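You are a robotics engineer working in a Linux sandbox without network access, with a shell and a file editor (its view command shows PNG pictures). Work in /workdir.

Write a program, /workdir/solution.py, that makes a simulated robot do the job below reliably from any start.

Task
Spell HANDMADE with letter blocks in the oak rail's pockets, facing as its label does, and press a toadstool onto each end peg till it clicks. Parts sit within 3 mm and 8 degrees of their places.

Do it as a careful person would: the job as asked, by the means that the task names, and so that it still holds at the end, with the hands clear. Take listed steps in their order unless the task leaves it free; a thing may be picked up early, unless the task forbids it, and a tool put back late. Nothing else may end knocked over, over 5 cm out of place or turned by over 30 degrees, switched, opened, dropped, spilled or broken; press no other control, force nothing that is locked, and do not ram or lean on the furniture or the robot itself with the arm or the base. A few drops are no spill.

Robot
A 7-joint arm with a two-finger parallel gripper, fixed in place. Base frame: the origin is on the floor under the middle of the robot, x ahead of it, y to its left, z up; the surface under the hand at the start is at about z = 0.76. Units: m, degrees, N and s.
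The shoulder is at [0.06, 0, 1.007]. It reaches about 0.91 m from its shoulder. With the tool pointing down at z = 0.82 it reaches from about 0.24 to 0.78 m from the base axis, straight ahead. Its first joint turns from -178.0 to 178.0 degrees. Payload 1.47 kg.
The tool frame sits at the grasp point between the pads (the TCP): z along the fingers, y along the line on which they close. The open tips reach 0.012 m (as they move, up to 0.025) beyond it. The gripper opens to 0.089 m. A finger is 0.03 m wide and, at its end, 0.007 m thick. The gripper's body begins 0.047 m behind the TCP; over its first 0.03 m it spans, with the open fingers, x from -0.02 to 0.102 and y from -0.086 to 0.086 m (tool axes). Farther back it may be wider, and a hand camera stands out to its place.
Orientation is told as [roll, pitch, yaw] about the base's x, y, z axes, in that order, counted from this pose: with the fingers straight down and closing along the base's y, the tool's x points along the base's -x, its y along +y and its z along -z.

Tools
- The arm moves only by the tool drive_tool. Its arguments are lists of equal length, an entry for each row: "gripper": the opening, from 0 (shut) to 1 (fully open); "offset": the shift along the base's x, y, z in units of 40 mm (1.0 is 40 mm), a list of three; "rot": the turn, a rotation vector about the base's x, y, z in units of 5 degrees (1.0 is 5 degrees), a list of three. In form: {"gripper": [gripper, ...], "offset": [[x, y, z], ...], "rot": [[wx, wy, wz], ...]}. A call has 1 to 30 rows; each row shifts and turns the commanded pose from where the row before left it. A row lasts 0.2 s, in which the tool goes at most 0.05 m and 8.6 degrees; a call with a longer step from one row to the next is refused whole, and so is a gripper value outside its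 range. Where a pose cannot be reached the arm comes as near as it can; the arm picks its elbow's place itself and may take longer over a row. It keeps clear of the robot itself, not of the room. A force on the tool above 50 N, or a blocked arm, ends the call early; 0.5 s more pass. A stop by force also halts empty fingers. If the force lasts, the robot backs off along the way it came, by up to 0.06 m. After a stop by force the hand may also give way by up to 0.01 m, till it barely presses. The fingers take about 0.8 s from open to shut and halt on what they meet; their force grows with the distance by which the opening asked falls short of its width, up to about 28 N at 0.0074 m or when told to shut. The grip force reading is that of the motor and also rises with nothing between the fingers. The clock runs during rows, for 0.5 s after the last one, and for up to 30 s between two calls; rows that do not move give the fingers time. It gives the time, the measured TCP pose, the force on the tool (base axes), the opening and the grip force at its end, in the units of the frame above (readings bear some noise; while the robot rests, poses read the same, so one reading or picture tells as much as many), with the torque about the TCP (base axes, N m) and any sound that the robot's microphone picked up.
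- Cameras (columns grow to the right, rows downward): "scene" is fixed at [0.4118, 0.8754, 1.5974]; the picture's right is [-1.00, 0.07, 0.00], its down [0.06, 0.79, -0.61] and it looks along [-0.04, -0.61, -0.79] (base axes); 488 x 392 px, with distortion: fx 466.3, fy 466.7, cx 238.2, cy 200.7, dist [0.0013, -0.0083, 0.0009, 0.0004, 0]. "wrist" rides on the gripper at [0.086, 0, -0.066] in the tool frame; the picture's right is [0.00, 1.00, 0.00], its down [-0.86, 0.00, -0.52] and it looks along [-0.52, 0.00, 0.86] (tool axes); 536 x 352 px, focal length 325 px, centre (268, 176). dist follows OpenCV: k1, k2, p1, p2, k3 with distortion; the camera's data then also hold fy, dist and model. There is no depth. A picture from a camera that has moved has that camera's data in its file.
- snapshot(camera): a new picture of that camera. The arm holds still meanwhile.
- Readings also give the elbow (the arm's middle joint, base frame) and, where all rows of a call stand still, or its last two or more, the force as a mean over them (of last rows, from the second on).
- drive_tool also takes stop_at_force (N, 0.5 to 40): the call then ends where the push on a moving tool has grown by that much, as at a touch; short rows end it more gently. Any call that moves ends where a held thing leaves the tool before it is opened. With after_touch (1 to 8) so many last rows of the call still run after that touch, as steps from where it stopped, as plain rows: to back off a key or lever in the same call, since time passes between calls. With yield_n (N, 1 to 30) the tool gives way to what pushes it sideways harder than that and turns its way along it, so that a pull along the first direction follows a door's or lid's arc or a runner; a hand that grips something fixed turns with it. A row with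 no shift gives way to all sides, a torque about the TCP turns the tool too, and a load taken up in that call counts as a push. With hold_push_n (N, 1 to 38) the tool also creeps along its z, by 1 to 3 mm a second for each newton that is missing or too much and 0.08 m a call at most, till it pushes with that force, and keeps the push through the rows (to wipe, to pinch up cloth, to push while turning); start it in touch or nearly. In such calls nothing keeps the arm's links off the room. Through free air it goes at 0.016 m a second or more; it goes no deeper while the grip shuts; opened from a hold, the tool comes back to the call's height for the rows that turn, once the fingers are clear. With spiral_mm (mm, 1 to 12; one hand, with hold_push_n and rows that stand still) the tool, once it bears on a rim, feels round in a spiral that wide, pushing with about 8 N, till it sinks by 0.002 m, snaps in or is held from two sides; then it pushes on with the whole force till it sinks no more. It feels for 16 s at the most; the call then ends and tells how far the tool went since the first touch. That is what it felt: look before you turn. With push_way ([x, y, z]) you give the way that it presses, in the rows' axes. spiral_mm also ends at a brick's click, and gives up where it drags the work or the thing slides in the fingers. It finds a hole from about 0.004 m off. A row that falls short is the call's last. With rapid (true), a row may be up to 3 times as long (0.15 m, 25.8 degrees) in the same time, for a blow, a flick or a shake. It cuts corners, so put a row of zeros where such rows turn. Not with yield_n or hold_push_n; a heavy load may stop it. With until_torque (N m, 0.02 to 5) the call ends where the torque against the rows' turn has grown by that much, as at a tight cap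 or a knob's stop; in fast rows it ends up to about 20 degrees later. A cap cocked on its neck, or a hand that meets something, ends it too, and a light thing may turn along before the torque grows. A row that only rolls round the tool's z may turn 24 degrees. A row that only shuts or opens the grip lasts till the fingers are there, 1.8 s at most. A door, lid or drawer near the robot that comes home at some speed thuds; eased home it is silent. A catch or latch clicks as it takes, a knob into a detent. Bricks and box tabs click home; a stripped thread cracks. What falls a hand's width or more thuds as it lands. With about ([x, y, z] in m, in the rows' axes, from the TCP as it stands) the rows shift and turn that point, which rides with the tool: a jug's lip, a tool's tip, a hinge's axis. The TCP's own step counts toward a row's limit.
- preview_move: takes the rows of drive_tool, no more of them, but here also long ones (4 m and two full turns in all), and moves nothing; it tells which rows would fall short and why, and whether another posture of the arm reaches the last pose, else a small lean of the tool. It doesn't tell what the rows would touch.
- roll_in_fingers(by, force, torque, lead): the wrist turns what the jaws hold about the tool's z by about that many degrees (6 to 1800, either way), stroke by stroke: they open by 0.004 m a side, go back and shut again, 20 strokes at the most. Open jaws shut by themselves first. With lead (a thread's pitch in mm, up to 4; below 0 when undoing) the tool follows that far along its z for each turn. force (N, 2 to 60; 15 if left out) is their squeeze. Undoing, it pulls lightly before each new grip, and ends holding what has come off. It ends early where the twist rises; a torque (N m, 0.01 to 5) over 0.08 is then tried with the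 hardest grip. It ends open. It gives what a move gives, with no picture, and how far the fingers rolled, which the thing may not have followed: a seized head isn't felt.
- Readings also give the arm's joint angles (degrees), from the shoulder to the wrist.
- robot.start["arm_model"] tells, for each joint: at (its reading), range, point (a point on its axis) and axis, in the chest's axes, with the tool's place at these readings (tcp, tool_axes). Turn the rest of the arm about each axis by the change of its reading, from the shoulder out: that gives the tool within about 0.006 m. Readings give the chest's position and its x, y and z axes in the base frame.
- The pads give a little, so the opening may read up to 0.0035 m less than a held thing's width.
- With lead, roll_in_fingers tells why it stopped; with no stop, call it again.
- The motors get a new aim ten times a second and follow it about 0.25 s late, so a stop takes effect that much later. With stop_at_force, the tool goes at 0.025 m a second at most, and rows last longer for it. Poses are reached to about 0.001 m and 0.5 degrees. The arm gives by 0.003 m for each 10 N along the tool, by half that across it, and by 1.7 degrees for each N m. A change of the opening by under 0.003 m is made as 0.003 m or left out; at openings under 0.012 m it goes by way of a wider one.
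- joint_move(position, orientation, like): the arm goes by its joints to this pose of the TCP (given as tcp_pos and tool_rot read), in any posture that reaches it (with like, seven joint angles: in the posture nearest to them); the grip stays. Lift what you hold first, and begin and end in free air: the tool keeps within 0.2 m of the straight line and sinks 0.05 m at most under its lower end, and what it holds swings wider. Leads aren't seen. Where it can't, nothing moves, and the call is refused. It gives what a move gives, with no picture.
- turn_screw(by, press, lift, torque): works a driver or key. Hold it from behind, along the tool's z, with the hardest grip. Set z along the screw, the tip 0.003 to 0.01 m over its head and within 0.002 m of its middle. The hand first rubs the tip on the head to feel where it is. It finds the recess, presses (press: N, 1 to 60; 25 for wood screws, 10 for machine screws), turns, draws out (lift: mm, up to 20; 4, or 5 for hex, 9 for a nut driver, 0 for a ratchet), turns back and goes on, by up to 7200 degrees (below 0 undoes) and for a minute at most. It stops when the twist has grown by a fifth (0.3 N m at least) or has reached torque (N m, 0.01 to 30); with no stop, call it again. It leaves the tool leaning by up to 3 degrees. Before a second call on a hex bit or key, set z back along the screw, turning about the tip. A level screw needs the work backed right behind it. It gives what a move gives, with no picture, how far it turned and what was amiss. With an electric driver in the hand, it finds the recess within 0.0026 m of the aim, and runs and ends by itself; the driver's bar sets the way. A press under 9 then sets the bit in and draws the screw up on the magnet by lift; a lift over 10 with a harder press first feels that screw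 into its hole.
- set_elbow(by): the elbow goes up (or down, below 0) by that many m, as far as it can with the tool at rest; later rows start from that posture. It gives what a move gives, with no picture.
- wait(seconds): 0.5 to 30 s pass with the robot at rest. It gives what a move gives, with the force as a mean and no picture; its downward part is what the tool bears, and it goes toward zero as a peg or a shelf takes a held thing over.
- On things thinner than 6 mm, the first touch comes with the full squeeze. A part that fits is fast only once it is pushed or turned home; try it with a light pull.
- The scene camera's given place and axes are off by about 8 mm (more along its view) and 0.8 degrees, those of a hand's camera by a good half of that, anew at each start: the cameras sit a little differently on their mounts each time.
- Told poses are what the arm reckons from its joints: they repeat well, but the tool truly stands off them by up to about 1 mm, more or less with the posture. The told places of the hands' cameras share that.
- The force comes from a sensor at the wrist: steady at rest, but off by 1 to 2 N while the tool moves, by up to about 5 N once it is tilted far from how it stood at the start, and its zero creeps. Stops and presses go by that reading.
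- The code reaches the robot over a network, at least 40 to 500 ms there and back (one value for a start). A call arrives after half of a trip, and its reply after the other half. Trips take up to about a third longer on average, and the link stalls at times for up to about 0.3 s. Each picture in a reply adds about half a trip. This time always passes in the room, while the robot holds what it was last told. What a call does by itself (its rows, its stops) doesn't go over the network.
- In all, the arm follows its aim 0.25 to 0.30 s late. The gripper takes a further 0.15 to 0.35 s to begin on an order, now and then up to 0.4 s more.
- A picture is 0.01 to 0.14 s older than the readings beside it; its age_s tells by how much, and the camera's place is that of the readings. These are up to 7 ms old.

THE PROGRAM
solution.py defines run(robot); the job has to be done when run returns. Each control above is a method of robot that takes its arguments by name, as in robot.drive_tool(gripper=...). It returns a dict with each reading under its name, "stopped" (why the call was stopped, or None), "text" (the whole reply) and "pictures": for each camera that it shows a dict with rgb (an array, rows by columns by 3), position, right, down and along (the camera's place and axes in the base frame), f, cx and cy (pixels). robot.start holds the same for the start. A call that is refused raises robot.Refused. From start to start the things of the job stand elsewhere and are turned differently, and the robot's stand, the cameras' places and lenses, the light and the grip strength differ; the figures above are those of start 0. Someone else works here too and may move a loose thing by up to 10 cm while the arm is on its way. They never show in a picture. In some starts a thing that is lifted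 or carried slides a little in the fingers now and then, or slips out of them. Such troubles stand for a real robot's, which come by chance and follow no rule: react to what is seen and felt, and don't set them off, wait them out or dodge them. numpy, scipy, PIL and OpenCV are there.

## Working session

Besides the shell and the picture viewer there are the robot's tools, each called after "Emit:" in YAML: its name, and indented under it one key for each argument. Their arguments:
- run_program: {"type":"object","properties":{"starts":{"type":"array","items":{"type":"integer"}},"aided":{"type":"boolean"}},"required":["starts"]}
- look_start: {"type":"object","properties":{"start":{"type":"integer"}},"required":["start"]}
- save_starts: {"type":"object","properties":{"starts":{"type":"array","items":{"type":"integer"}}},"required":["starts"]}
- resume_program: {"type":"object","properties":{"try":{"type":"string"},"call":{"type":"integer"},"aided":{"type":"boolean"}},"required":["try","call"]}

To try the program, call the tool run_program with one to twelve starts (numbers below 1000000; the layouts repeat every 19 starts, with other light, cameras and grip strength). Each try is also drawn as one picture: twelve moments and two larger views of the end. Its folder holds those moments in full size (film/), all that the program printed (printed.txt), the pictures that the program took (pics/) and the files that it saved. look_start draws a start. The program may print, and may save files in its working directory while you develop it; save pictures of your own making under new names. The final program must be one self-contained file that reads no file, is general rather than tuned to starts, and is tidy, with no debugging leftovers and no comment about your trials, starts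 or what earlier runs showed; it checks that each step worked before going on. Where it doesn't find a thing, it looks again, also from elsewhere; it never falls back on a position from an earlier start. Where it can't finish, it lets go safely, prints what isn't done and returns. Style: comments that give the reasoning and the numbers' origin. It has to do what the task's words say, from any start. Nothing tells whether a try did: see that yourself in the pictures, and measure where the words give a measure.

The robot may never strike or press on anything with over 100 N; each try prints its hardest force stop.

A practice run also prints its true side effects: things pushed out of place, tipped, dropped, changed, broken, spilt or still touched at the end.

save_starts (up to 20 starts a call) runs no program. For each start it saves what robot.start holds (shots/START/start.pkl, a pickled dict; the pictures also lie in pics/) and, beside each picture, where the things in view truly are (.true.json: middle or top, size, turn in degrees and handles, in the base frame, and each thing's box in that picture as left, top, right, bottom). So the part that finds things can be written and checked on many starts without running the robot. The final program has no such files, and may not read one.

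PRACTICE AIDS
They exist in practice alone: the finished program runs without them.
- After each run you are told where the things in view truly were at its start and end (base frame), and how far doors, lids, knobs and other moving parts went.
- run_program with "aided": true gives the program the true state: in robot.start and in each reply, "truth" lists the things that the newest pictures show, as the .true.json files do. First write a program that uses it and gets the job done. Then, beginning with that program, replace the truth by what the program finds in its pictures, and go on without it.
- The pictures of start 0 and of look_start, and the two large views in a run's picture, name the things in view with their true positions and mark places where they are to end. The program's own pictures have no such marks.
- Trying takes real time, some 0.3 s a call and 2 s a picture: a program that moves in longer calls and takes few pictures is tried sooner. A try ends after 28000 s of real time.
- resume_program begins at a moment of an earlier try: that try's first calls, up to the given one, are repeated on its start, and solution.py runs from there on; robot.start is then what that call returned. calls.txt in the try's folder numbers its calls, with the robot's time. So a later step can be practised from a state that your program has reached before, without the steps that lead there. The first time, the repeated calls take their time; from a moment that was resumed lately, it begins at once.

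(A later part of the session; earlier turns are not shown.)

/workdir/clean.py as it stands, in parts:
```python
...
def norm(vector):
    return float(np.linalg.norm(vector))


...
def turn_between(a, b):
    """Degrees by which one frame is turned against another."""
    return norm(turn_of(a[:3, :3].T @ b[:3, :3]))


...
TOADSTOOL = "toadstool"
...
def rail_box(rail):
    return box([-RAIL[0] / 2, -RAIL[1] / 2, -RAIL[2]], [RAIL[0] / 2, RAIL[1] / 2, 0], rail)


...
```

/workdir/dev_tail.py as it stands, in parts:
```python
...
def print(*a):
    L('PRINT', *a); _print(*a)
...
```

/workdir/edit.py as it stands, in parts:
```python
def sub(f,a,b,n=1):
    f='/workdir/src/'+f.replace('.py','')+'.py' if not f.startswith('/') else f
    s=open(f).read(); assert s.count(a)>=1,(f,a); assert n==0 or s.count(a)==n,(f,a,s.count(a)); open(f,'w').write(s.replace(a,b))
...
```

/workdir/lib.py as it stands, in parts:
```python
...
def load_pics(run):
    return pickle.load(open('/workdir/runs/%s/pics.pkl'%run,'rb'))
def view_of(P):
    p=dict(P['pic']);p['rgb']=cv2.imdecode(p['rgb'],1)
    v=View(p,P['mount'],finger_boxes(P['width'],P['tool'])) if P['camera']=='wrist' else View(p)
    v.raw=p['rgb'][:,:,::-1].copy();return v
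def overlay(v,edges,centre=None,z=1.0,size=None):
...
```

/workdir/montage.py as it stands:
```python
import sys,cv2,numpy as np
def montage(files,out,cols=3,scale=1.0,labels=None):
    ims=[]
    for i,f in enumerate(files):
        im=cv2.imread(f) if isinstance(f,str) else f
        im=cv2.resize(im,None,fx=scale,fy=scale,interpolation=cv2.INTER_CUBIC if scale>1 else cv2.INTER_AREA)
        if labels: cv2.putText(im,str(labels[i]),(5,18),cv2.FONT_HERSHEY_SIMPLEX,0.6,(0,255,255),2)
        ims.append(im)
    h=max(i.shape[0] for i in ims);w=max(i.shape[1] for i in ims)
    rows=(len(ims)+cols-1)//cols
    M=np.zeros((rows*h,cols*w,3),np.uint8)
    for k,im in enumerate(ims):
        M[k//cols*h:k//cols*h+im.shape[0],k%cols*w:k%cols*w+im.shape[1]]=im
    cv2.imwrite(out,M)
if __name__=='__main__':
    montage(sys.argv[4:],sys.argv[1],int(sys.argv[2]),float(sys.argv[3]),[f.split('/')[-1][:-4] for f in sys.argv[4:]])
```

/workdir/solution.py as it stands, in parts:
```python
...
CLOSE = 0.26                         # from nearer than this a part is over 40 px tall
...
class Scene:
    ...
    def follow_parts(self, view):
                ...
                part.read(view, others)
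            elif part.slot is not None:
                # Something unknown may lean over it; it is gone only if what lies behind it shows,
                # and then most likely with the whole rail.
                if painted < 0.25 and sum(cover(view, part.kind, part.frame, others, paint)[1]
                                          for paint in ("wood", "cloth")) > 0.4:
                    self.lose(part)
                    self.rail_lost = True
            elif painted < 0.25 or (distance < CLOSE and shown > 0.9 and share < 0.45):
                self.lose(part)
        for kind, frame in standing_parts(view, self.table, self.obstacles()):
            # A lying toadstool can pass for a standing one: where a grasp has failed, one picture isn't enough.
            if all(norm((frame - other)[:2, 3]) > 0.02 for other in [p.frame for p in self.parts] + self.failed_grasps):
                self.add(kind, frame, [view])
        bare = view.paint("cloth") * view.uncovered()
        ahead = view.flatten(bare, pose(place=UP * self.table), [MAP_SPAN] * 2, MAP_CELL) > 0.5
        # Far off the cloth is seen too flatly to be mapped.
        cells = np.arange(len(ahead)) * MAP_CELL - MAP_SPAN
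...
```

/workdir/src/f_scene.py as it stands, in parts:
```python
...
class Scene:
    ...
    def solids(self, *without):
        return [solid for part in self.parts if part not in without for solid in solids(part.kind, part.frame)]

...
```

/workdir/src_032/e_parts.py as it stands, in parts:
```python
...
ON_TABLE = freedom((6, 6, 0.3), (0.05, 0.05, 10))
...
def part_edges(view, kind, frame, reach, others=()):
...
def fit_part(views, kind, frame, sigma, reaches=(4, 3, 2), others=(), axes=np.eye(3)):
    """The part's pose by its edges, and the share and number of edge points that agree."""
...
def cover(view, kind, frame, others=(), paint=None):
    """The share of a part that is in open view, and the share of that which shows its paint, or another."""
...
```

```bash
cd /workdir; ls runs/041_start1 runs/042_start6; sed -n 100,150p runs/041_start1/log.txt | cut -c1-220; cat t48.py; cat dev_tail.py
```

```text
runs/041_start1:
calls.txt
film
film.png
log.txt
pics
pics.pkl
printed.txt
solution.py

runs/042_start6:
calls.txt
film
film.png
pics
printed.txt
solution.py
    go t=115.8 n=30  tcp [543.1 122.  894.4] F [-0.2, -0.1, 0.1] w 0.0888 J [ 20  -6 112]  
    go t=117.0 n=3  tcp [543.7 119.9 894.2] F [-0.3, -0.2, -0.2] w 0.0888 J [ 18  -5 127]  
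  PIC 22 wrist
    railfit [-0.9  0.2  0.7][ 0.  0. -0.] share 0.99 n 68 cross 0.95 n 20 worth 65
    IDENTIFIED H None [321.3  13.1 -22.4][ 66.6  71.  -66.6] err [-1.4  1.2  0.6] yaw -168/162 tilt 90/90
 SEARCH
    go t=124.8 n=30  tcp [508.8 180.1 996.1] F [-0.3, -0.7, -0.3] w 0.0888 J [  39    6 -108]  
    go t=125.7 n=2  tcp [508.9 180.7 999.4] F [-0.4, -0.3, -0.7] w 0.0888 J [  39    6 -116]  
  PIC 23 wrist
 EXAMINE
    go t=127.9 n=4  tcp [451.1 145.7 894.2] F [-0.4, -0.2, 0.0] w 0.0888 J [  39    5 -127]  
  PIC 24 wrist
    railfit [-0.9  0.7  0.4][0. 0. 0.] share 1.00 n 60 cross 1.00 n 20 worth 60
    go t=135.1 n=30  tcp [460.9 116.  893.7] F [-0.3, -0.2, -0.4] w 0.0888 J [ 59   8 102]  
    go t=136.2 n=3  tcp [461.4 113.3 893.6] F [-0.4, -0.3, -0.1] w 0.0888 J [ 62  10 116]  
  PIC 25 wrist
    railfit [-1.1  1.4  0.4][ 0.   0.  -0.1] share 0.99 n 83 cross 0.95 n 21 worth 80
    IDENTIFIED toadstool None [280.7 -54.6 -20.7][  11.1 -179.7    0. ] err [-1.6  1.6  0.3] yaw 140/-57 tilt 180/180
 PICK H [321.2  13.8 -22.6][ 66.5  71.  -66.5] lean 40->50 w 0.022 0.038 tilt 90->0 goal [336.2  43.4 -15. ][  -0.   -0. -180.] None cpu 23
    go t=140.7 n=10  tcp [505.7  97.2 845.2] F [-3.3, -0.3, -1.0] w 0.038 J [40 88 61]  
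  PIC 26 wrist
    railfit [-0.3  0.8  0.8][0.  0.  0.1] share 0.88 n 43 cross 0.88 n 17 worth 28
    GONE toadstool None [280.7 -54.6 -20.7][  11.1 -179.7    0. ]
PRINT H: things aren't as they were last seen
 PUT_BACK
FILL 0 H cpu 24
 SEARCH
    go t=148.3 n=30  tcp [458.9 139.  980. ] F [-0.7, 0.1, -0.3] w 0.0888 J [ 29  20 -84]  
    go t=150.3 n=7  tcp [448.6 146.6 999. ] F [-0.2, -0.4, -0.4] w 0.0888 J [  26   14 -124]  
  PIC 27 wrist
 EXAMINE
    go t=152.4 n=4  tcp [446.8 143.1 894.1] F [0.1, -0.2, 0.2] w 0.0888 J [  29    5 -126]  
  PIC 28 wrist
    railfit [-0.1  0.9  0.2][ 0.  0. -0.] share 1.00 n 64 cross 1.00 n 20 worth 64
    go t=159.6 n=30  tcp [457.3 112.8 894.1] F [-0.2, -0.2, 0.0] w 0.0888 J [ 43   5 104]  
    go t=160.8 n=3  tcp [457.8 110.8 894. ] F [0.1, -0.2, 0.1] w 0.0888 J [ 49   6 118]  
  PIC 29 wrist
    railfit [-0.6  1.9  0.5][ 0.   0.  -0.2] share 0.99 n 80 cross 0.96 n 23 worth 77
    IDENTIFIED toadstool None [281.2 -54.6 -20.4][  68.  -166.7    0. ] err [-1.3  1.2  0.6] yaw 177/-57 tilt 180/180
 PICK H [321.6  13.9 -22.4][ 66.4  71.1 -66.5] lean 40->50 w 0.022 0.038 tilt 90->0 goal [336.5  43.2 -15. ][  -0.   -0. -180.] None cpu 26
    go t=165.2 n=10  tcp [506.7  97.1 844.1] F [-3.3, 0.2, -1.1] w 0.038 J [30 88 61]  
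  PIC 30 wrist
    railfit [-0.2  1.4  0.8][ 0.   0.  -0.1] share 0.88 n 43 cross 0.88 n 17 worth 28
    GONE toadstool None [281.2 -54.6 -20.4][  68.  -166.7    0. ]
PRINT H: things aren't as they were last seen
 PUT_BACK
FILL 0 H cpu 27
 SEARCH
    go t=172.9 n=30  tcp [458.9 138.  980.6] F [-0.8, -0.2, -0.1] w 0.0888 J [ 20  18 -82]  
    go t=174.8 n=7  tcp [448.2 145.5 999.2] F [-0.3, 0.0, -0.3] w 0.0888 J [  18   13 -123]  
  PIC 31 wrist
from lib import *
from montage import montage
ims=[];labels=[]
for run,n in [('040_start5',19),('040_start4',18),('040_start4',42),('040_start4',47),('040_start9',24),('040_start5',78),('040_start5',38),('040_start5',82),('040_start4',23)]:
    P=load_pics(run)[n]; v=view_of(P)
    ts=[(k,f) for k,f,s,h in P['parts'] if k==TOADSTOOL]
    k,f=min(ts,key=lambda t:norm(t[1][:3,3]-P['tool'][:3,3]))
    others=[rail_box(P['rail'])]+[s for k2,f2,_,_ in P['parts'] if f2 is not f for s in solids(k2,f2)]
    shown,painted=cover(v,k,f,others)
    fr,share,count=fit_part([v],k,f,ON_TABLE,(6,4,3,2),others)
    print(run,n,'shown %.2f painted %.2f share %.2f n %d'%(shown,painted,share,count),'moved',(fr-f)[:3,3]*1000,'turn %.1f'%turn_between(fr,f))
    ims.append(overlay(v,part_edges(v,k,fr,2,others)));labels.append(run[4:]+' '+str(n))
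montage(ims,'v/a.png',3,1.0,labels)


# ================= development logging =================
import pickle, time, traceback
_log = open('log.txt', 'w'); _pics = []
np.set_printoptions(suppress=True, precision=2, linewidth=220)
_NAMES = {'red':'H','blue':'A','green':'N','orange':'D','purple':'M','pink':'E','teal':'F','black':'W','wooden':'toadstool'}
_print = print
_state = {}
def L(*a):
    _print(*a, file=_log, flush=True)
def print(*a):
    L('PRINT', *a); _print(*a)
def _rel(frame):
    sc = _state['job'].scene
    f = inverse(sc.rail) @ frame if sc.rail is not None else frame
    return '%s%s' % (np.round(f[:3, 3] * 1000, 1), np.round(turn_of(f[:3, :3]), 1))
def _wrap(cls, name, before=None, after=None):
    f = getattr(cls, name)
    def g(self, *a, **k):
        if before: before(self, *a, **k)
        r = f(self, *a, **k)
        if after: after(self, r, *a, **k)
        return r
    setattr(cls, name, g)
def _drove(arm, r, offsets, turns, **k):
    sc = _state['job'].scene; rp = arm.reply; _state['calls'] += 1
    extra = [l for l in rp['text'].split('\n') if l.startswith(('heard', 'out of'))]
    L('    go t=%.1f n=%d %s' % (rp['time'], len(offsets), k or ''), 'tcp', np.round(arm.tool[:3, 3] * 1000, 1), 'F', rp['wrist_force'], 'w', rp['gripper_width'], 'J', np.round(rp['joint angles'])[[2, 4, 6]].astype(int),
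      ('held ' + _rel(arm.tool @ sc.in_hand)) if sc.held else '', (r or '')[:110], *extra)
_drive = Arm.drive
def _drive2(arm, offsets, turns, **k):
    r = 'RAISED'
    try:
        r = _drive(arm, offsets, turns, **k); return r
    finally: _drove(arm, r, offsets, turns, **k)
Arm.drive = _drive2
class _Robot:
    def __init__(s, r): s._r = r
    def __getattr__(s, n): return getattr(s._r, n)
    def snapshot(s, camera):
        r = s._r.snapshot(camera=camera); _state['truth'] = r.get('truth', [])
        job = _state['job']; sc = job.scene
        p = dict(r['pictures'][camera]); p['rgb'] = cv2.imencode('.png', np.asarray(p['rgb']))[1]
        _pics.append(dict(camera=camera, pic=p, truth=r.get('truth'), tool=job.arm.tool, width=job.arm.width, mount=sc.mount, rail=sc.rail,
                          parts=[(q.kind, q.frame, q.slot, q is sc.held) for q in sc.parts], in_hand=sc.in_hand))
        L('  PIC', len(_pics) - 1, camera)
        return r
def _true(kind, frame):
    c = [t for t in _state.get('truth') or [] if ('letter' in t['name'] or 'toad' in t['name']) and _NAMES[t['name'].split()[0]] == kind]
    if not c: return ''
    t = min(c, key=lambda t: norm(t['centre'] - frame[:3, 3]))
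    return 'err %s yaw %.0f/%.0f tilt %.0f/%s' % (np.round((frame[:3, 3] - t['centre']) * 1000, 1), heading(frame[:3, 0]), t['yaw'], angle_between(frame[:3, 2], UP), t.get('tilt'))
def _parts(sc):
    for p in sc.parts:
        e = letter_evidence(p.readings)
        L('   part', p.kind, p.slot, _rel(p.frame), 'margin %.2f' % (e[0] - e[1:].max()), 'd %.2f' % p.distance)
def _railfit(sc, r, views, guess, reaches):
    L('    railfit', _rel(r[0]), 'share %.2f n %d cross %.2f n %d worth %d' % (r[1].sum() / max(len(r[1]), 1), len(r[1]), r[2].sum() / max(len(r[2]), 1), len(r[2]), r[3]))
_wrap(Scene, 'fit_rail', after=_railfit)
def _held_before(sc, view): _state['ih'] = sc.in_hand
def _held(sc, r, view):
    d = sc.in_hand[:3, 3] - _state['ih'][:3, 3]
    L('    held', sc.held.kind, 'slid', np.round(d * 1000, 1), np.round(turn_of(sc.in_hand[:3, :3] @ _state['ih'][:3, :3].T), 1), 'share %.2f' % _state['share'].get(sc.held.frame.tobytes(), -1), _true(sc.held.kind, sc.held.frame))
_state['share'] = {}
_wrap(Scene, 'fit_held', after=lambda sc, r, *a: _state['share'].update({r[0].tobytes(): r[1]}))
_wrap(Scene, 'follow_held', _held_before, _held)
_wrap(Scene, 'take', lambda sc, part: _state.update(ih=inverse(sc.arm.tool) @ part.frame), _held)
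def _fp_before(sc, view): _state['before'] = list(sc.parts)
def _fp(sc, r, view):
    for p in _state['before']:
        if p not in sc.parts: L('    GONE', p.kind, p.slot, _rel(p.frame))
    for p in sc.parts:
        if p not in _state['before']: L('    NEW', p.kind, _rel(p.frame))
_wrap(Scene, 'follow_parts', _fp_before, _fp)
_wrap(Job, 'survey', after=lambda j, r: (L('SURVEY rail', j.scene.rail[:3, 3] * 1000, heading(j.scene.rail[:3, 0]), 'mount', j.scene.mount[:3, 3] * 1000, turn_of(j.scene.mount[:3, :3])), _parts(j.scene)))
_wrap(Job, 'fill', before=lambda j, slot: L('FILL', slot, SLOTS[slot][0], 'cpu %.0f' % time.process_time()))
_wrap(Job, 'pick', before=lambda j, part, plan: L(' PICK', part.kind, _rel(part.frame), 'lean %.0f->%.0f' % (lean_of(part.frame @ plan.hold), lean_of(plan.goal @ plan.hold)), 'w', plan.width, plan.opening, 'tilt %.0f->%.0f' % (angle_between(part.frame[:3, 2], UP), angle_between(plan.goal[:3, 2], UP)), 'goal', _rel(plan.goal), plan.slot, 'cpu %.0f' % time.process_time()))
for _n in ('insert', 'press_on', 'set_down', 'release', 'search', 'find_rail_again', 'inspect', 'press_on_top', 'examine', 'put_back', 'straighten', 'restore'):
    if hasattr(Job, _n): _wrap(Job, _n, before=lambda j, *a, _n=_n, **k: L(' ' + _n.upper()))
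_fit_part = fit_part
def fit_part(views, kind, frame, sigma, reaches=(4, 3, 2), *a, **k):
    r = _fit_part(views, kind, frame, sigma, reaches, *a, **k)
    import sys
    who = sys._getframe(1).f_code.co_name
    if who in ('release',): L('   FIT', who, kind, _rel(r[0]), 'moved', np.round((r[0] - frame)[:3, 3] * 1000, 1), 'share %.2f n %d' % r[1:], _true(kind, r[0]))
    return r
def _added(sc, r, kind, frame, views):
    p = sc.parts[-1]
    if len(views) > 1: L('    IDENTIFIED', kind, p.slot, _rel(p.frame), _true(kind, p.frame))
_wrap(Scene, 'add', after=_added)
_wrap(Arm, 'could_go', after=lambda a, r, *f: r or L('    refused', np.round(a.polar(f[1]), 2)))
_wrap(Job, '__init__', after=lambda j, r, robot: _state.update(job=j, calls=0))
_run = run
def run(robot):
    try:
        _run(_Robot(robot))
    except Exception:
        L(traceback.format_exc()); _print(traceback.format_exc()[-600:])
    L('END cpu %.0f' % time.process_time()); _parts(_state['job'].scene)
    pickle.dump(_pics, open('pics.pkl', 'wb'))
```

```bash
cd /workdir; cat > t54.py <<'E'
from lib import *
from montage import montage
ims=[];labels=[]
for run,n in [('041_start1',26),('041_start1',30)]:
    P=load_pics(run)[n]; v=view_of(P)
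    ts=[(k,f) for k,f,s,h in P['parts'] if k==TOADSTOOL]
    k,f=min(ts,key=lambda t:t[1][2,2])
    others=[rail_box(P['rail'])]+[s for k2,f2,_,_ in P['parts'] if f2 is not f for s in solids(k2,f2)]
    shown,painted=cover(v,k,f,others)
    fr,share,count=fit_part([v],k,f,ON_TABLE,(6,4,3,2),others)
    print(run,n,'dist',norm(f[:3,3]-v.place),'shown %.2f painted %.2f share %.2f n %d'%(shown,painted,share,count),'moved',(fr-f)[:3,3]*1000,'turn %.1f'%turn_between(fr,f), [cover(v,k,f,others,p)[1] for p in ('wood','cloth')])
    ims.append(overlay(v,part_edges(v,k,fr,2,others)));labels.append(run[4:]+' '+str(n))
montage(ims,'v/a.png',2,1.6,labels)
E
python3 t54.py; cat src/e_parts.py
```

```text
041_start1 26 dist 0.13121735966966688 shown 1.00 painted 0.72 share 0.38 n 76 moved [ 0.93  2.51 -0.48] turn 0.0 [np.float64(0.13324130371776294), np.float64(0.0009734325835234032)]
041_start1 30 dist 0.13044535764827123 shown 1.00 painted 0.72 share 0.41 n 82 moved [ 0.28  2.49 -0.46] turn 0.0 [np.float64(0.1296006842536751), np.float64(0.0035565322355632523)]
# ---------------------------------------------------------------- seeing blocks and toadstools

ON_TABLE = freedom((6, 6, 0.3), (0.05, 0.05, 10))
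TUMBLED = freedom((4, 4, 4), (8, 8, 8))
STEPS = np.array(list(itertools.product((0, -1, 1), repeat=3)))
GOOD_FIT = 0.6      # share of the edge points: a part bears out about 0.9, clutter of its colour under 0.55


def outline(view, hull):
    """Points 2.5 px apart along the silhouette of a convex body, with their outward normals."""
    pixels = view.project(hull)
    order = cv2.convexHull(pixels.astype(np.float32), returnPoints=False).ravel()
    order = np.r_[order, order[0]]
    along = np.r_[0, np.cumsum(np.linalg.norm(np.diff(pixels[order], axis=0), axis=1))]
    at = np.arange(0.01, along[-1], max(2.5, along[-1] / 150))
    piece = np.searchsorted(along, at) - 1
    sides = np.diff(hull[order], axis=0)[piece]
    points = hull[order[piece]] + sides * ((at - along[piece]) / np.diff(along)[piece])[:, None]
    normals = unit(np.cross(sides, points - view.place))
    return points, normals * np.sign(((points - hull.mean(axis=0)) * normals).sum(axis=1))[:, None]


def creases(view, frame):
    """Points along those edges of a block where two faces meet that both look at the camera."""
    eye = apply(inverse(frame), view.place)
    facing = abs(eye) - BLOCK / 2 > 0.2 * norm(eye)
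    points, normals = [np.zeros((0, 3))], [np.zeros((0, 3))]
    for axis in range(3):
        if facing[axis - 1] and facing[axis - 2]:
            line = np.tile(np.sign(eye) * (BLOCK / 2 - 0.00045), (8, 1))
            line[:, axis] = np.linspace(-0.35, 0.35, 8) * BLOCK[axis]
            points.append(apply(frame, line))
            normals.append(unit(np.cross(frame[:3, axis], points[-1] - view.place)))
    return np.concatenate(points), np.concatenate(normals)


def silhouette(view, hull):
    return cv2.convexHull(np.clip(view.project(hull), -2000, 2000).astype(np.float32))


def beside(view, hull, points, gap):
    """Which points are seen at least so many pixels outside a body's silhouette."""
    shape = silhouette(view, hull)
    return np.array([cv2.pointPolygonTest(shape, tuple(map(float, p)), True) < -gap for p in view.project(points)])


def from_below(view, toadstool):
    return apply(inverse(toadstool), view.place)[2] < RIM_Z


def part_edges(view, kind, frame, reach, others=()):
    def seen(points, normals, paint):
        shown = view.shows(points, others, border=reach + 1)
        return Edges(view, points[shown], normals[shown], reach, inside=paint and view.paint(paint))

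    if kind != TOADSTOOL:
        edges = [seen(*outline(view, apply(frame, BLOCK_HULL)), kind)]
        return edges + [seen(*creases(view, frame), None)] * (reach <= 4)
    # Seen from above its rim the cap hides some of the stem; from below it is the other way round.
    bodies = [(apply(frame, CAP_HULL), kind), (apply(frame, STEM_HULL), "stem")]
    (near, near_paint), (far, far_paint) = bodies[::-1] if from_below(view, frame) else bodies
    points, normals = outline(view, far)
    clear = beside(view, near, points, 3)
    return [seen(*outline(view, near), near_paint), seen(points[clear], normals[clear], far_paint)]


def fit_part(views, kind, frame, sigma, reaches=(4, 3, 2), others=(), axes=np.eye(3)):
    """The part's pose by its edges, and the share and number of edge points that agree."""
    def measure(guess, reach):
        return [e for view in views for e in part_edges(view, kind, guess, reach, others)]

    fitted, edges = fit(frame, measure, sigma, reaches, axes)
    if kind == TOADSTOOL:
        # It is round, so a turn about its own axis means nothing.
        fitted = pose(levelling(frame[:3, 2], fitted[:3, 2]) @ frame[:3, :3], fitted[:3, 3])
    return (fitted, *support(edges))


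def glyph_match(view, kind, plane, scale, slack):
    """How well the letter is found on a plane within some cells of its middle, and where."""
    cell = GLYPH_CELL * scale
    patch = view.flatten(view.ink, plane, [(GLYPH_HALF + slack) * cell] * 2, cell)
    glyph = GLYPHS[kind]
    _, match, _, at = cv2.minMaxLoc(cv2.matchTemplate(patch, glyph, cv2.TM_CCOEFF_NORMED))
    # Grain on a blank face may look like anything, but it is faint: ink is at least 0.12 lighter.
    contrast = match * patch[at[1]:at[1] + len(glyph), at[0]:at[0] + len(glyph)].std() / glyph.std()
    return match * ramp(contrast, 0.03, 0.12), (np.array(at) - slack) * cell


def on_letter(view, kind, frame):
    """A block's pose shifted along a lettered face, by up to 12 mm, till the letter is where it is seen."""
    for face, scale in FACES if kind != TOADSTOOL else ():
        plane = frame @ face
        if unit(view.place - plane[:3, 3]) @ plane[:3, 2] > 0.3:
            match, shift = glyph_match(view, kind, plane, scale, 16)
            if match > 0.65:
                yield shifted(frame, plane[:3, :2] @ shift)


def read_letters(view, kind, frame, others=()):
    """For each flip and lettered face: the weighted match of the letter there, and the weight."""
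    readings = np.zeros((len(FLIPS), len(FACES), 2))
    for (i, flip), (j, (face, scale)) in itertools.product(enumerate(FLIPS), enumerate(FACES)):
        plane = frame @ flip @ face
        sight = view.place - plane[:3, 3]
        # A letter that is squeezed to under 6 px can't be read; from 12 px on it is plain.
        weight = ramp(0.015 * scale * view.focal * (sight @ plane[:3, 2]) / (sight @ sight), 6, 12)
        spots = np.array(list(itertools.product((-1, 0, 1), (-1, 0, 1), (0,)))) * 0.008 * scale
        if weight > 0 and view.shows(apply(plane, spots), others).all():
            readings[i, j] = weight * glyph_match(view, kind, plane, scale, 2)[0], weight
    return readings


def letter_evidence(readings):
    """For each flip: above 0 where letters are seen as they should be, below 0 where a face is blank."""
    match, weight = readings[..., 0], readings[..., 1]
    return ((match - 0.45 * weight) / np.maximum(weight, 1)).sum(axis=1)


def skin_in_view(view, kind, frames):
    """For one pose or many: the points of the painted surface, and how many pixels each takes up."""
    points, normals = SKINS[kind]
    axes = np.swapaxes(frames[..., :3, :3], -1, -2)
    points = points @ axes + frames[..., None, :3, 3]
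    sight = view.place - points
    depth = np.maximum(-sight @ view.frame[:3, 2], 0.03)
    return points, np.maximum((normals @ axes * sight).sum(axis=-1), 0) * view.focal ** 2 / depth ** 3


def cover(view, kind, frame, others=(), paint=None):
    """The share of a part that is in open view, and the share of that which shows its paint, or another."""
    points, areas = skin_in_view(view, kind, frame)
    if kind == TOADSTOOL and from_below(view, frame):
        areas = areas * beside(view, apply(frame, STEM_HULL), points, 0)
    shown = areas * view.shows(points, others)
    painted = shown * view.sample(view.paint(paint or kind), view.project(points))
    return shown.sum() / max(areas.sum(), 1e-9), painted.sum() / max(shown.sum(), 1e-9)


class Covering:
    """Scores many poses at once by how much paint, and how little else, their silhouettes take in."""

    def __init__(self, views, kind, others=()):
        self.layers = []
        for view in views:
            # Closing the mask makes letters and dots a part of the painted body.
            paint = cv2.morphologyEx(view.paint(kind), cv2.MORPH_CLOSE, np.ones((9, 9)))
            free = view.uncovered(others, margin=0)
            free[[0, -1]] = free[:, [0, -1]] = 0
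            self.layers.append((view, kind, (2 * paint - 1) * free))
            if kind == TOADSTOOL:
                self.layers.append((view, "stem", (2 * view.paint("stem") - 1) * free * (1 - paint)))

    def best(self, frames, count):
        frames, score = np.array(frames), 0
        for view, body, gain in self.layers:
            points, areas = skin_in_view(view, body, frames)
            score = score + (areas * view.sample(gain, view.project(points))).sum(axis=1)
        return frames[np.argsort(-score)[:count]]

    def climb(self, frame):
        """The best pose near by, found in ever smaller steps."""
        for size in (1, 1, 1, 0.5, 0.5, 0.5, 0.25, 0.25):
            for scale in (freedom((4, 4, 4), (0, 0, 0)), freedom((0, 0, 0), (10, 10, 10))):
                frame = self.best([moved(frame, size * scale * np.tile(step, 2), np.eye(3)) for step in STEPS], 1)[0]
        return frame


def dotted(view, frame):
    """Whether a red cap bears white dots, which tells it from spools, pens and the red block."""
    shape = silhouette(view, apply(frame, CAP_HULL * 0.92))
    inside = np.zeros(view.size[::-1], np.uint8)
    cv2.fillConvexPoly(inside, np.round(shape).astype(np.int32), 1)
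    if not inside.any():
        return False
    white = (view.ink > np.median(view.ink[inside > 0]) + 0.3) & (inside > 0)
    sizes = cv2.connectedComponentsWithStats(white.astype(np.uint8))[2][1:, cv2.CC_STAT_AREA] / inside.sum()
    return ((sizes > 0.003) & (sizes < 0.08)).sum() >= 2 and white.sum() < 0.3 * inside.sum()


def peaks(image, least, spacing):
    tops = (image == cv2.dilate(image, np.ones((spacing, spacing)))) & (image > least)
    rows, columns = np.nonzero(tops)
    return np.column_stack([columns, rows])[np.argsort(-image[rows, columns])]


def standing_guesses(view, kind, table, others):
    """Places where a part of this kind may stand upright on the table."""
    height = TOADSTOOL_HEIGHT if kind == TOADSTOOL else BLOCK[2]
    level = table + (0.7 * height if kind == TOADSTOOL else height)
    plane, span, cell = pose(place=view.on_level(view.size / 2, level)), np.array([0.4, 0.4]), 0.002
    free = view.uncovered(others)
    paint = view.flatten(view.paint(kind) * free, plane, span, cell)
    if kind == TOADSTOOL:
        score = cv2.GaussianBlur(paint, (0, 0), 5) - 0.6 * cv2.GaussianBlur(paint, (0, 0), 12)
        spots = peaks(score, 0.25, 9)
    else:
        ink = view.flatten(view.ink, plane, span, cell)
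        blot = cv2.GaussianBlur(ink, (0, 0), 2.2) - cv2.GaussianBlur(ink, (0, 0), 4.5)
        unexplained = view.flatten(free, plane, span, cell) > 0.5
        spots = peaks(blot * (cv2.GaussianBlur(paint, (0, 0), 7) > 0.15) * unexplained, 0.015, 7)
    for spot in spots[:12]:
        place = apply(plane, [*(spot * cell - span), 0])
        if kind == TOADSTOOL:
            yield pose(place=[*place[:2], table + height / 2])
            continue
        tries = [(*glyph_match(view, kind, pose(rot_z(yaw), place), 1.0, 7), yaw) for yaw in range(0, 360, 10)]
        match, shift, yaw = max(tries, key=lambda t: t[0])
        if match > 0.62:
            yield pose(rot_z(yaw), place) @ pose(place=[*shift, -height / 2])


def standing_parts(view, table, others):
    """The upright parts in a picture, other than those in the given boxes, as (kind, frame)."""
    found = []
    for kind in [*STROKES, TOADSTOOL]:
        # Letters take up more of the paint than dots do, and purple side faces look black beside yellow.
        plain = {TOADSTOOL: 0.57, "M": 0.28}.get(kind, 0.42)
        for guess in standing_guesses(view, kind, table, others):
            frame, share, count = fit_part([view], kind, guess, ON_TABLE, (5, 4, 3, 2), others)
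            _, painted = cover(view, kind, frame, others)
            if kind == TOADSTOOL:
                marked = 0.4 if dotted(view, frame) else -1
            elif kind == "W" and cover(view, kind, frame, others, "M")[1] > plain / 3:
                continue      # an M seen from behind reads as a W, but its top is purple
            else:
                marked = letter_evidence(read_letters(view, kind, frame, others))[:2].max()
            # A letter that is too small to read has to be made up for by a very true outline.
            if marked >= 0 and share > (GOOD_FIT if marked > 0.2 else 0.82) and count > 25 and painted > plain:
                found.append((marked + share + painted, kind, frame))
    kept = []
    for _, kind, frame in sorted(found, key=lambda f: -f[0]):
        if all(norm((frame - other)[:2, 3]) > 0.02 for _, other in kept):
            kept.append((kind, frame))
    return kept


def paint_patches(view, kind, table, others):
    """Middles of the patches of a paint that are about as large as a part and that no known part explains."""
    paint = cv2.morphologyEx(view.paint(kind), cv2.MORPH_CLOSE, np.ones((5, 5))) * view.uncovered(others)
    mask = cv2.morphologyEx((paint > 0.6).astype(np.uint8), cv2.MORPH_OPEN, np.ones((5, 5)))
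    _, _, stats, middles = cv2.connectedComponentsWithStats(mask)
    for pixels, middle in zip(stats[1:, cv2.CC_STAT_AREA], middles[1:]):
        place = view.on_level(middle, table + 0.02)
        depth = (place - view.place) @ view.frame[:3, 2]
        # A block shows 750 to 2200 square mm; less if it is partly hidden, more if it lies on the rail.
        if 0.0003 < pixels * (depth / view.focal) ** 2 < 0.004 and depth < 0.5:
            yield place


def crossing(views, places):
    """The point nearest to the lines from each camera through its place."""
    across = [np.eye(3) - np.outer(*[unit(place - view.place)] * 2) for view, place in zip(views, places)]
    pull = 0.02 * np.eye(3)      # keeps the answer near the places where the lines are all but parallel
    return np.linalg.solve(sum(across) + pull, sum(a @ p for a, p in zip(across, places)) + pull @ places[0])


def any_pose(views, kind, middle, others, rail):
    """The pose of a part that may lie or lean in any way, with the share of its edges that agree."""
    if kind == TOADSTOOL:
        turns = [rot_z(a) @ rot_x(b) for b in range(0, 181, 18) for a in range(0, 360, 15)]
        starts = [pose(axes, middle - axes[:, 2] * DOME_Z) for axes in turns]
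    else:
        turns = itertools.product(range(0, 360, 15), range(0, 91, 15), range(0, 180, 15))
        starts = [pose(rot_z(a) @ rot_x(b) @ rot_z(c), middle) for a, b, c in turns if b or not c]
    covering, tried = Covering(views, kind, others), []
    for start in covering.best(starts, 150):
        if len(tried) < 8 and all(abs(np.diag(start[:3, :3].T @ other[:3, :3])).min() < 0.9 for other in tried):
            tried.append(start)
    # It may also have come down in a pocket or on a peg, where the rail hides some of it.
    seats = [rail @ seat for _, seat in SLOTS if norm((rail @ seat)[:3, 3] - middle) < 0.045]
    fits = [fit_part(views, kind, guess, TUMBLED, (7, 5, 4, 3, 2), others + [rail_box(rail)])
            for guess in [*map(covering.climb, tried), *seats]]
    return max(fits, key=lambda f: f[1] * f[2])[:2]


def levelled(axes):
    """The axes turned so that the one nearest to the vertical is vertical."""
    k = abs(axes[2]).argmax()
    return levelling(axes[:, k] * np.sign(axes[2, k]), UP) @ axes


def resting(kind, axes, spot, table):
    """The pose of a part that is turned like this and rests on the table."""
    return pose(axes, [*spot[:2], table - (hull_points(kind) @ axes[2]).min()])
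```

View /workdir/v/a.png

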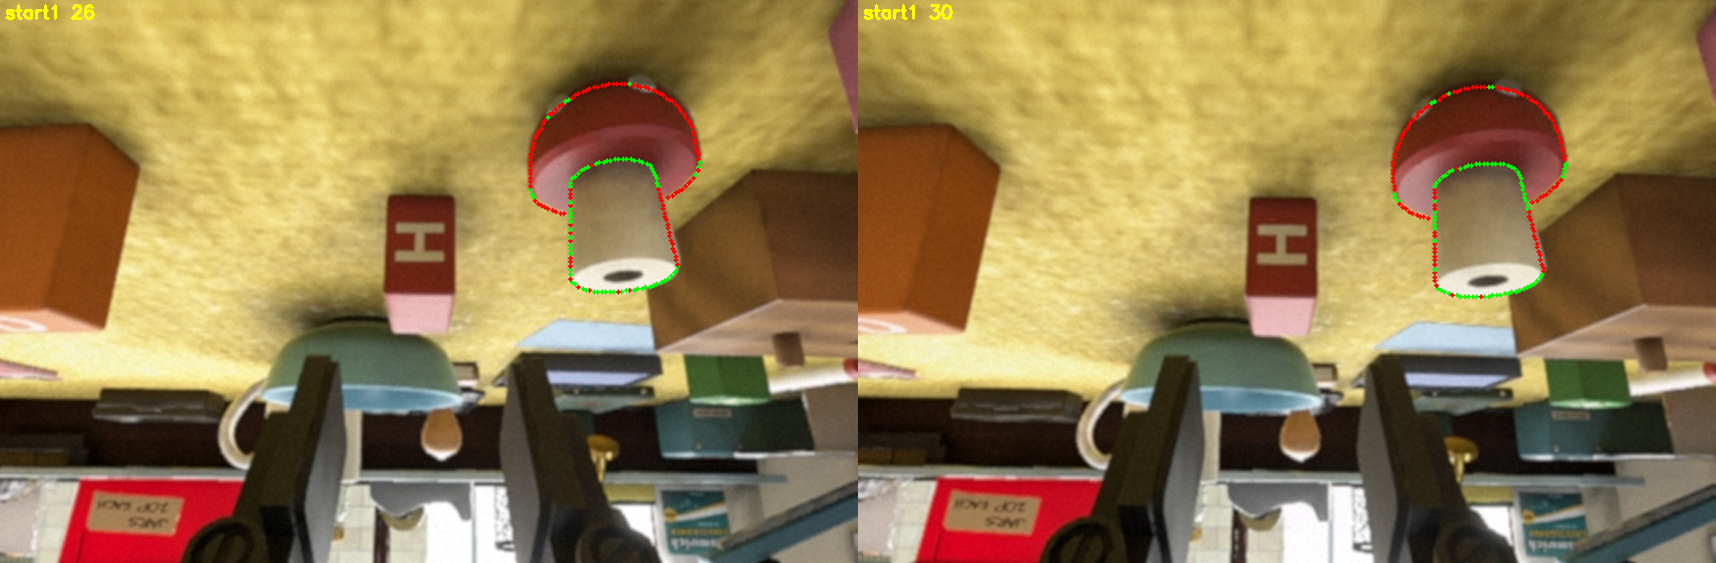

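```bash
cd /workdir; python3 - <<'E'
from edit import *
sub('f_scene',"""            elif painted < 0.25 or (distance < CLOSE and shown > 0.9 and share < 0.45):
""","""            elif painted < (0.6 if distance < CLOSE and shown > 0.9 and share < 0.45 else 0.25):
""")
E
cat fault_full.py; ./build.sh && cat fault_full.py >> solution.py; cat src/b_arm.py
```

```text
# ================= fault injection: drops anywhere in the whole job =================
_rng = None
_count = [0]
_drive3 = Arm.drive
def _dropping(arm, offsets, turns, **k):
    global _rng
    job = _state['job']; sc = job.scene
    if _rng is None: _rng = np.random.default_rng(int(abs(sum(job.robot.start['tcp_pos'])) * 1e4) + 77)
    if sc.held and not k and len(offsets) > 5 and _count[0] < 4 and norm(np.sum(offsets, axis=0)) > 1.0 and _rng.random() < 0.012 * len(offsets):
        _count[0] += 1
        n = int(_rng.integers(0, len(offsets) - 1))
        L('DROP', sc.held.kind, 'row', n, 'of', len(offsets))
        m = min(n + 4, len(offsets))
        g = ([0.0] * n + [(arm.width + 0.012) / FULL_OPENING] * 4)[:m]
        arm.reply = arm.robot.drive_tool(gripper=g, offset=offsets[:m], rot=turns[:m])
        arm.reply = arm.robot.drive_tool(gripper=[0.0], offset=[[0, 0, 0]], rot=[[0, 0, 0]])
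        return 'left'
    return _drive3(arm, offsets, turns, **k)
Arm.drive = _dropping
2074 clean.py
# ---------------------------------------------------------------- the arm

FULL_OPENING = 0.089
CAMERA = np.array([0.086, 0, -0.066])   # its place on the tool; it looks 31.2 degrees off the fingers
ROW_SHIFT, ROW_TURN = 0.045, 8.0   # a little under the limits of a row (0.05 m, 8.6 degrees)


class Trouble(Exception):
    """A step didn't work out; the part is looked for and tried again."""


class Stuck(Trouble):
    """Trying again at once wouldn't help; it may once other parts are out of the way."""


class FellShort(Trouble):
    """The arm couldn't follow its rows."""


class Arm:
    """Moves the tool, and knows where it can go."""

    def __init__(self, robot):
        self.robot = robot
        self.reply = robot.start
        self.opening = FULL_OPENING
        self.clicks = 0
        # Link lengths from the arm's own model: points 1, 3, 5 are shoulder, elbow and wrist.
        model = robot.start["arm_model"]
        points, last_axis = np.array(model["point"]), np.array(model["axis"][6])
        self.shoulder = points[1] + robot.start["chest position"]
        self.stretch = norm(points[3] - points[1]) + norm(points[5] - points[3])
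        hand = np.array(model["tcp"]) - points[5]
        self.hand_length = abs(hand @ last_axis)
        self.hand_offset = norm(np.cross(hand, last_axis))

    @property
    def tool(self):
        axes = Rotation.from_euler("xyz", self.reply["tool_rot"], degrees=True).as_matrix()
        return pose(axes @ DOWN, self.reply["tcp_pos"])

    @property
    def width(self):
        return self.reply["gripper_width"]

    @property
    def push(self):
        return norm(self.reply["wrist_force"])

    def polar(self, frame):
        """A pose as radius, bearing, height, lean (2) and twist about the shoulder's axis.

        The last joint has its stops where the twist is 0 or -360, so paths that are
        straight in these numbers neither cross the stops nor cut in toward the base."""
        offset = frame[:3, 3] - self.shoulder
        bearing = heading(offset)
        axes = rot_z(-bearing) @ frame[:3, :3]
        lean = levelling(-UP, axes[:, 2])
        twist = heading((lean.T @ axes @ DOWN)[:, 0]) % 360 - 360
        return np.array([norm(offset[:2]), bearing, frame[2, 3], *turn_of(lean)[:2], twist])

    def from_polar(self, numbers):
        radius, bearing, height, lean_x, lean_y, twist = numbers
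        place = self.shoulder * [1, 1, 0] + rot_z(bearing) @ [radius, 0, height]
        return pose(rot_z(bearing) @ turn([lean_x, lean_y, 0]) @ rot_z(twist) @ DOWN, place)

    def slack(self, frame):
        """Distance from the shoulder to the wrist, and how much of the stretch that leaves."""
        along = frame[:3, 2]
        flange = frame[:3, 3] - self.hand_length * along - self.shoulder
        axial = flange @ along
        span = np.hypot(axial, norm(flange - axial * along) - self.hand_offset)
        return span, self.stretch - span

    def reaches(self, frame, spare=0.008):
        span, left = self.slack(frame)
        radius, _, _, _, _, twist = self.polar(frame)
        return left > spare and span > 0.19 and radius > 0.2 and -338 < twist < -22

    def rows(self, here, frames, step, spin_step=ROW_TURN):
        """Rows that lead from one pose through the others."""
        offsets, turns = [], []
        for goal in frames:
            a, b = self.polar(here), self.polar(goal)
            count = max(1, int(norm(goal[:3, 3] - here[:3, 3]) / step))
            while True:
                way = [here] + [self.from_polar(a + (b - a) * k / count) for k in range(1, count)] + [goal]
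                shifts = [q[:3, 3] - p[:3, 3] for p, q in zip(way, way[1:])]
                spins = [turn_of(q[:3, :3] @ p[:3, :3].T) for p, q in zip(way, way[1:])]
                if max(map(norm, shifts)) <= step and max(map(norm, spins)) <= spin_step:
                    break
                count += 1
            offsets += [(shift / 0.04).tolist() for shift in shifts]
            turns += [(spin / 5).tolist() for spin in spins]
            here = goal
        return offsets, turns

    def drive(self, offsets, turns, **options):
        grip = [float(np.clip(self.opening / FULL_OPENING, 0, 1))] * len(offsets)
        self.reply = self.robot.drive_tool(gripper=grip, offset=offsets, rot=turns, **options)
        self.clicks += "snap" in self.reply["text"] or "click" in self.reply["text"]
        if "out of reach" in self.reply["text"] or "robot's body" in str(self.reply["stopped"]):
            raise FellShort("the arm couldn't go all the way")
        return self.reply["stopped"]

    def go(self, *frames, opening=None, step=ROW_SHIFT, **options):
        """Move through the poses and come to rest; returns None, or why the move ended early.

        Rows count from the pose that was read, so a move also makes up for the last one's error."""
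        if opening is not None:
            self.opening = opening
        offsets, turns = (rows + [[0, 0, 0]] for rows in self.rows(self.tool, frames, step))
        for first in range(0, len(offsets), 30):
            stopped = self.drive(offsets[first:first + 30], turns[first:first + 30], **options)
            if stopped:
                return stopped
        return None

    def nudge(self, by):
        """Shift the commanded pose; against something firm, that changes the push instead of the place."""
        self.drive([(by / 4 / 0.04).tolist()] * 4, [[0, 0, 0]] * 4)

    def grip(self, opening):
        self.opening = opening
        self.drive([[0, 0, 0]], [[0, 0, 0]])

    def straighten(self):
        """Take the posture that `polar` and `slack` reckon with: elbow up, last joint half way between its stops."""
        bearing = float(self.polar(self.tool)[1])
        for radius in (0.42, 0.42, 0.5, 0.35):
            goal = self.from_polar([radius, bearing, TABLE_Z + 0.32, 0, 0, -180])
            angles = Rotation.from_matrix(goal[:3, :3] @ DOWN).as_euler("xyz", degrees=True)
            try:
                self.reply = self.robot.joint_move(position=goal[:3, 3].tolist(), orientation=angles.tolist(),
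                                                   like=[bearing, -11, 0, 110, 0, 81, 0])
                return
            except self.robot.Refused:
                # With the elbow far out to one side, the hand would swing too wide on the way.
                self.reply = self.robot.set_elbow(by=0.3)

    def could_go(self, *frames):
        """Asks the robot, which also knows its joints' stops and its own body."""
        offsets, turns = self.rows(self.tool, frames, 0.15, 25.0)
        if len(offsets) > 30:
            return False
        try:
            reply = self.robot.preview_move(gripper=[1.0] * len(offsets), offset=offsets, rot=turns)
        except self.robot.Refused:
            return False
        return "row" not in str(reply.get("would fall short"))


def camera_aim(target, bearing, pitch, distance):
    """Tool pose that puts the target in the middle of the wrist picture.

    The camera looks toward `bearing`, `pitch` degrees off straight down."""
    axes = rot_z(bearing) @ DOWN @ rot_y(31.2 - pitch)
    sight = axes @ [-0.518, 0, 0.855]
    return pose(axes, np.asarray(target) - distance * sight - axes @ CAMERA)
```

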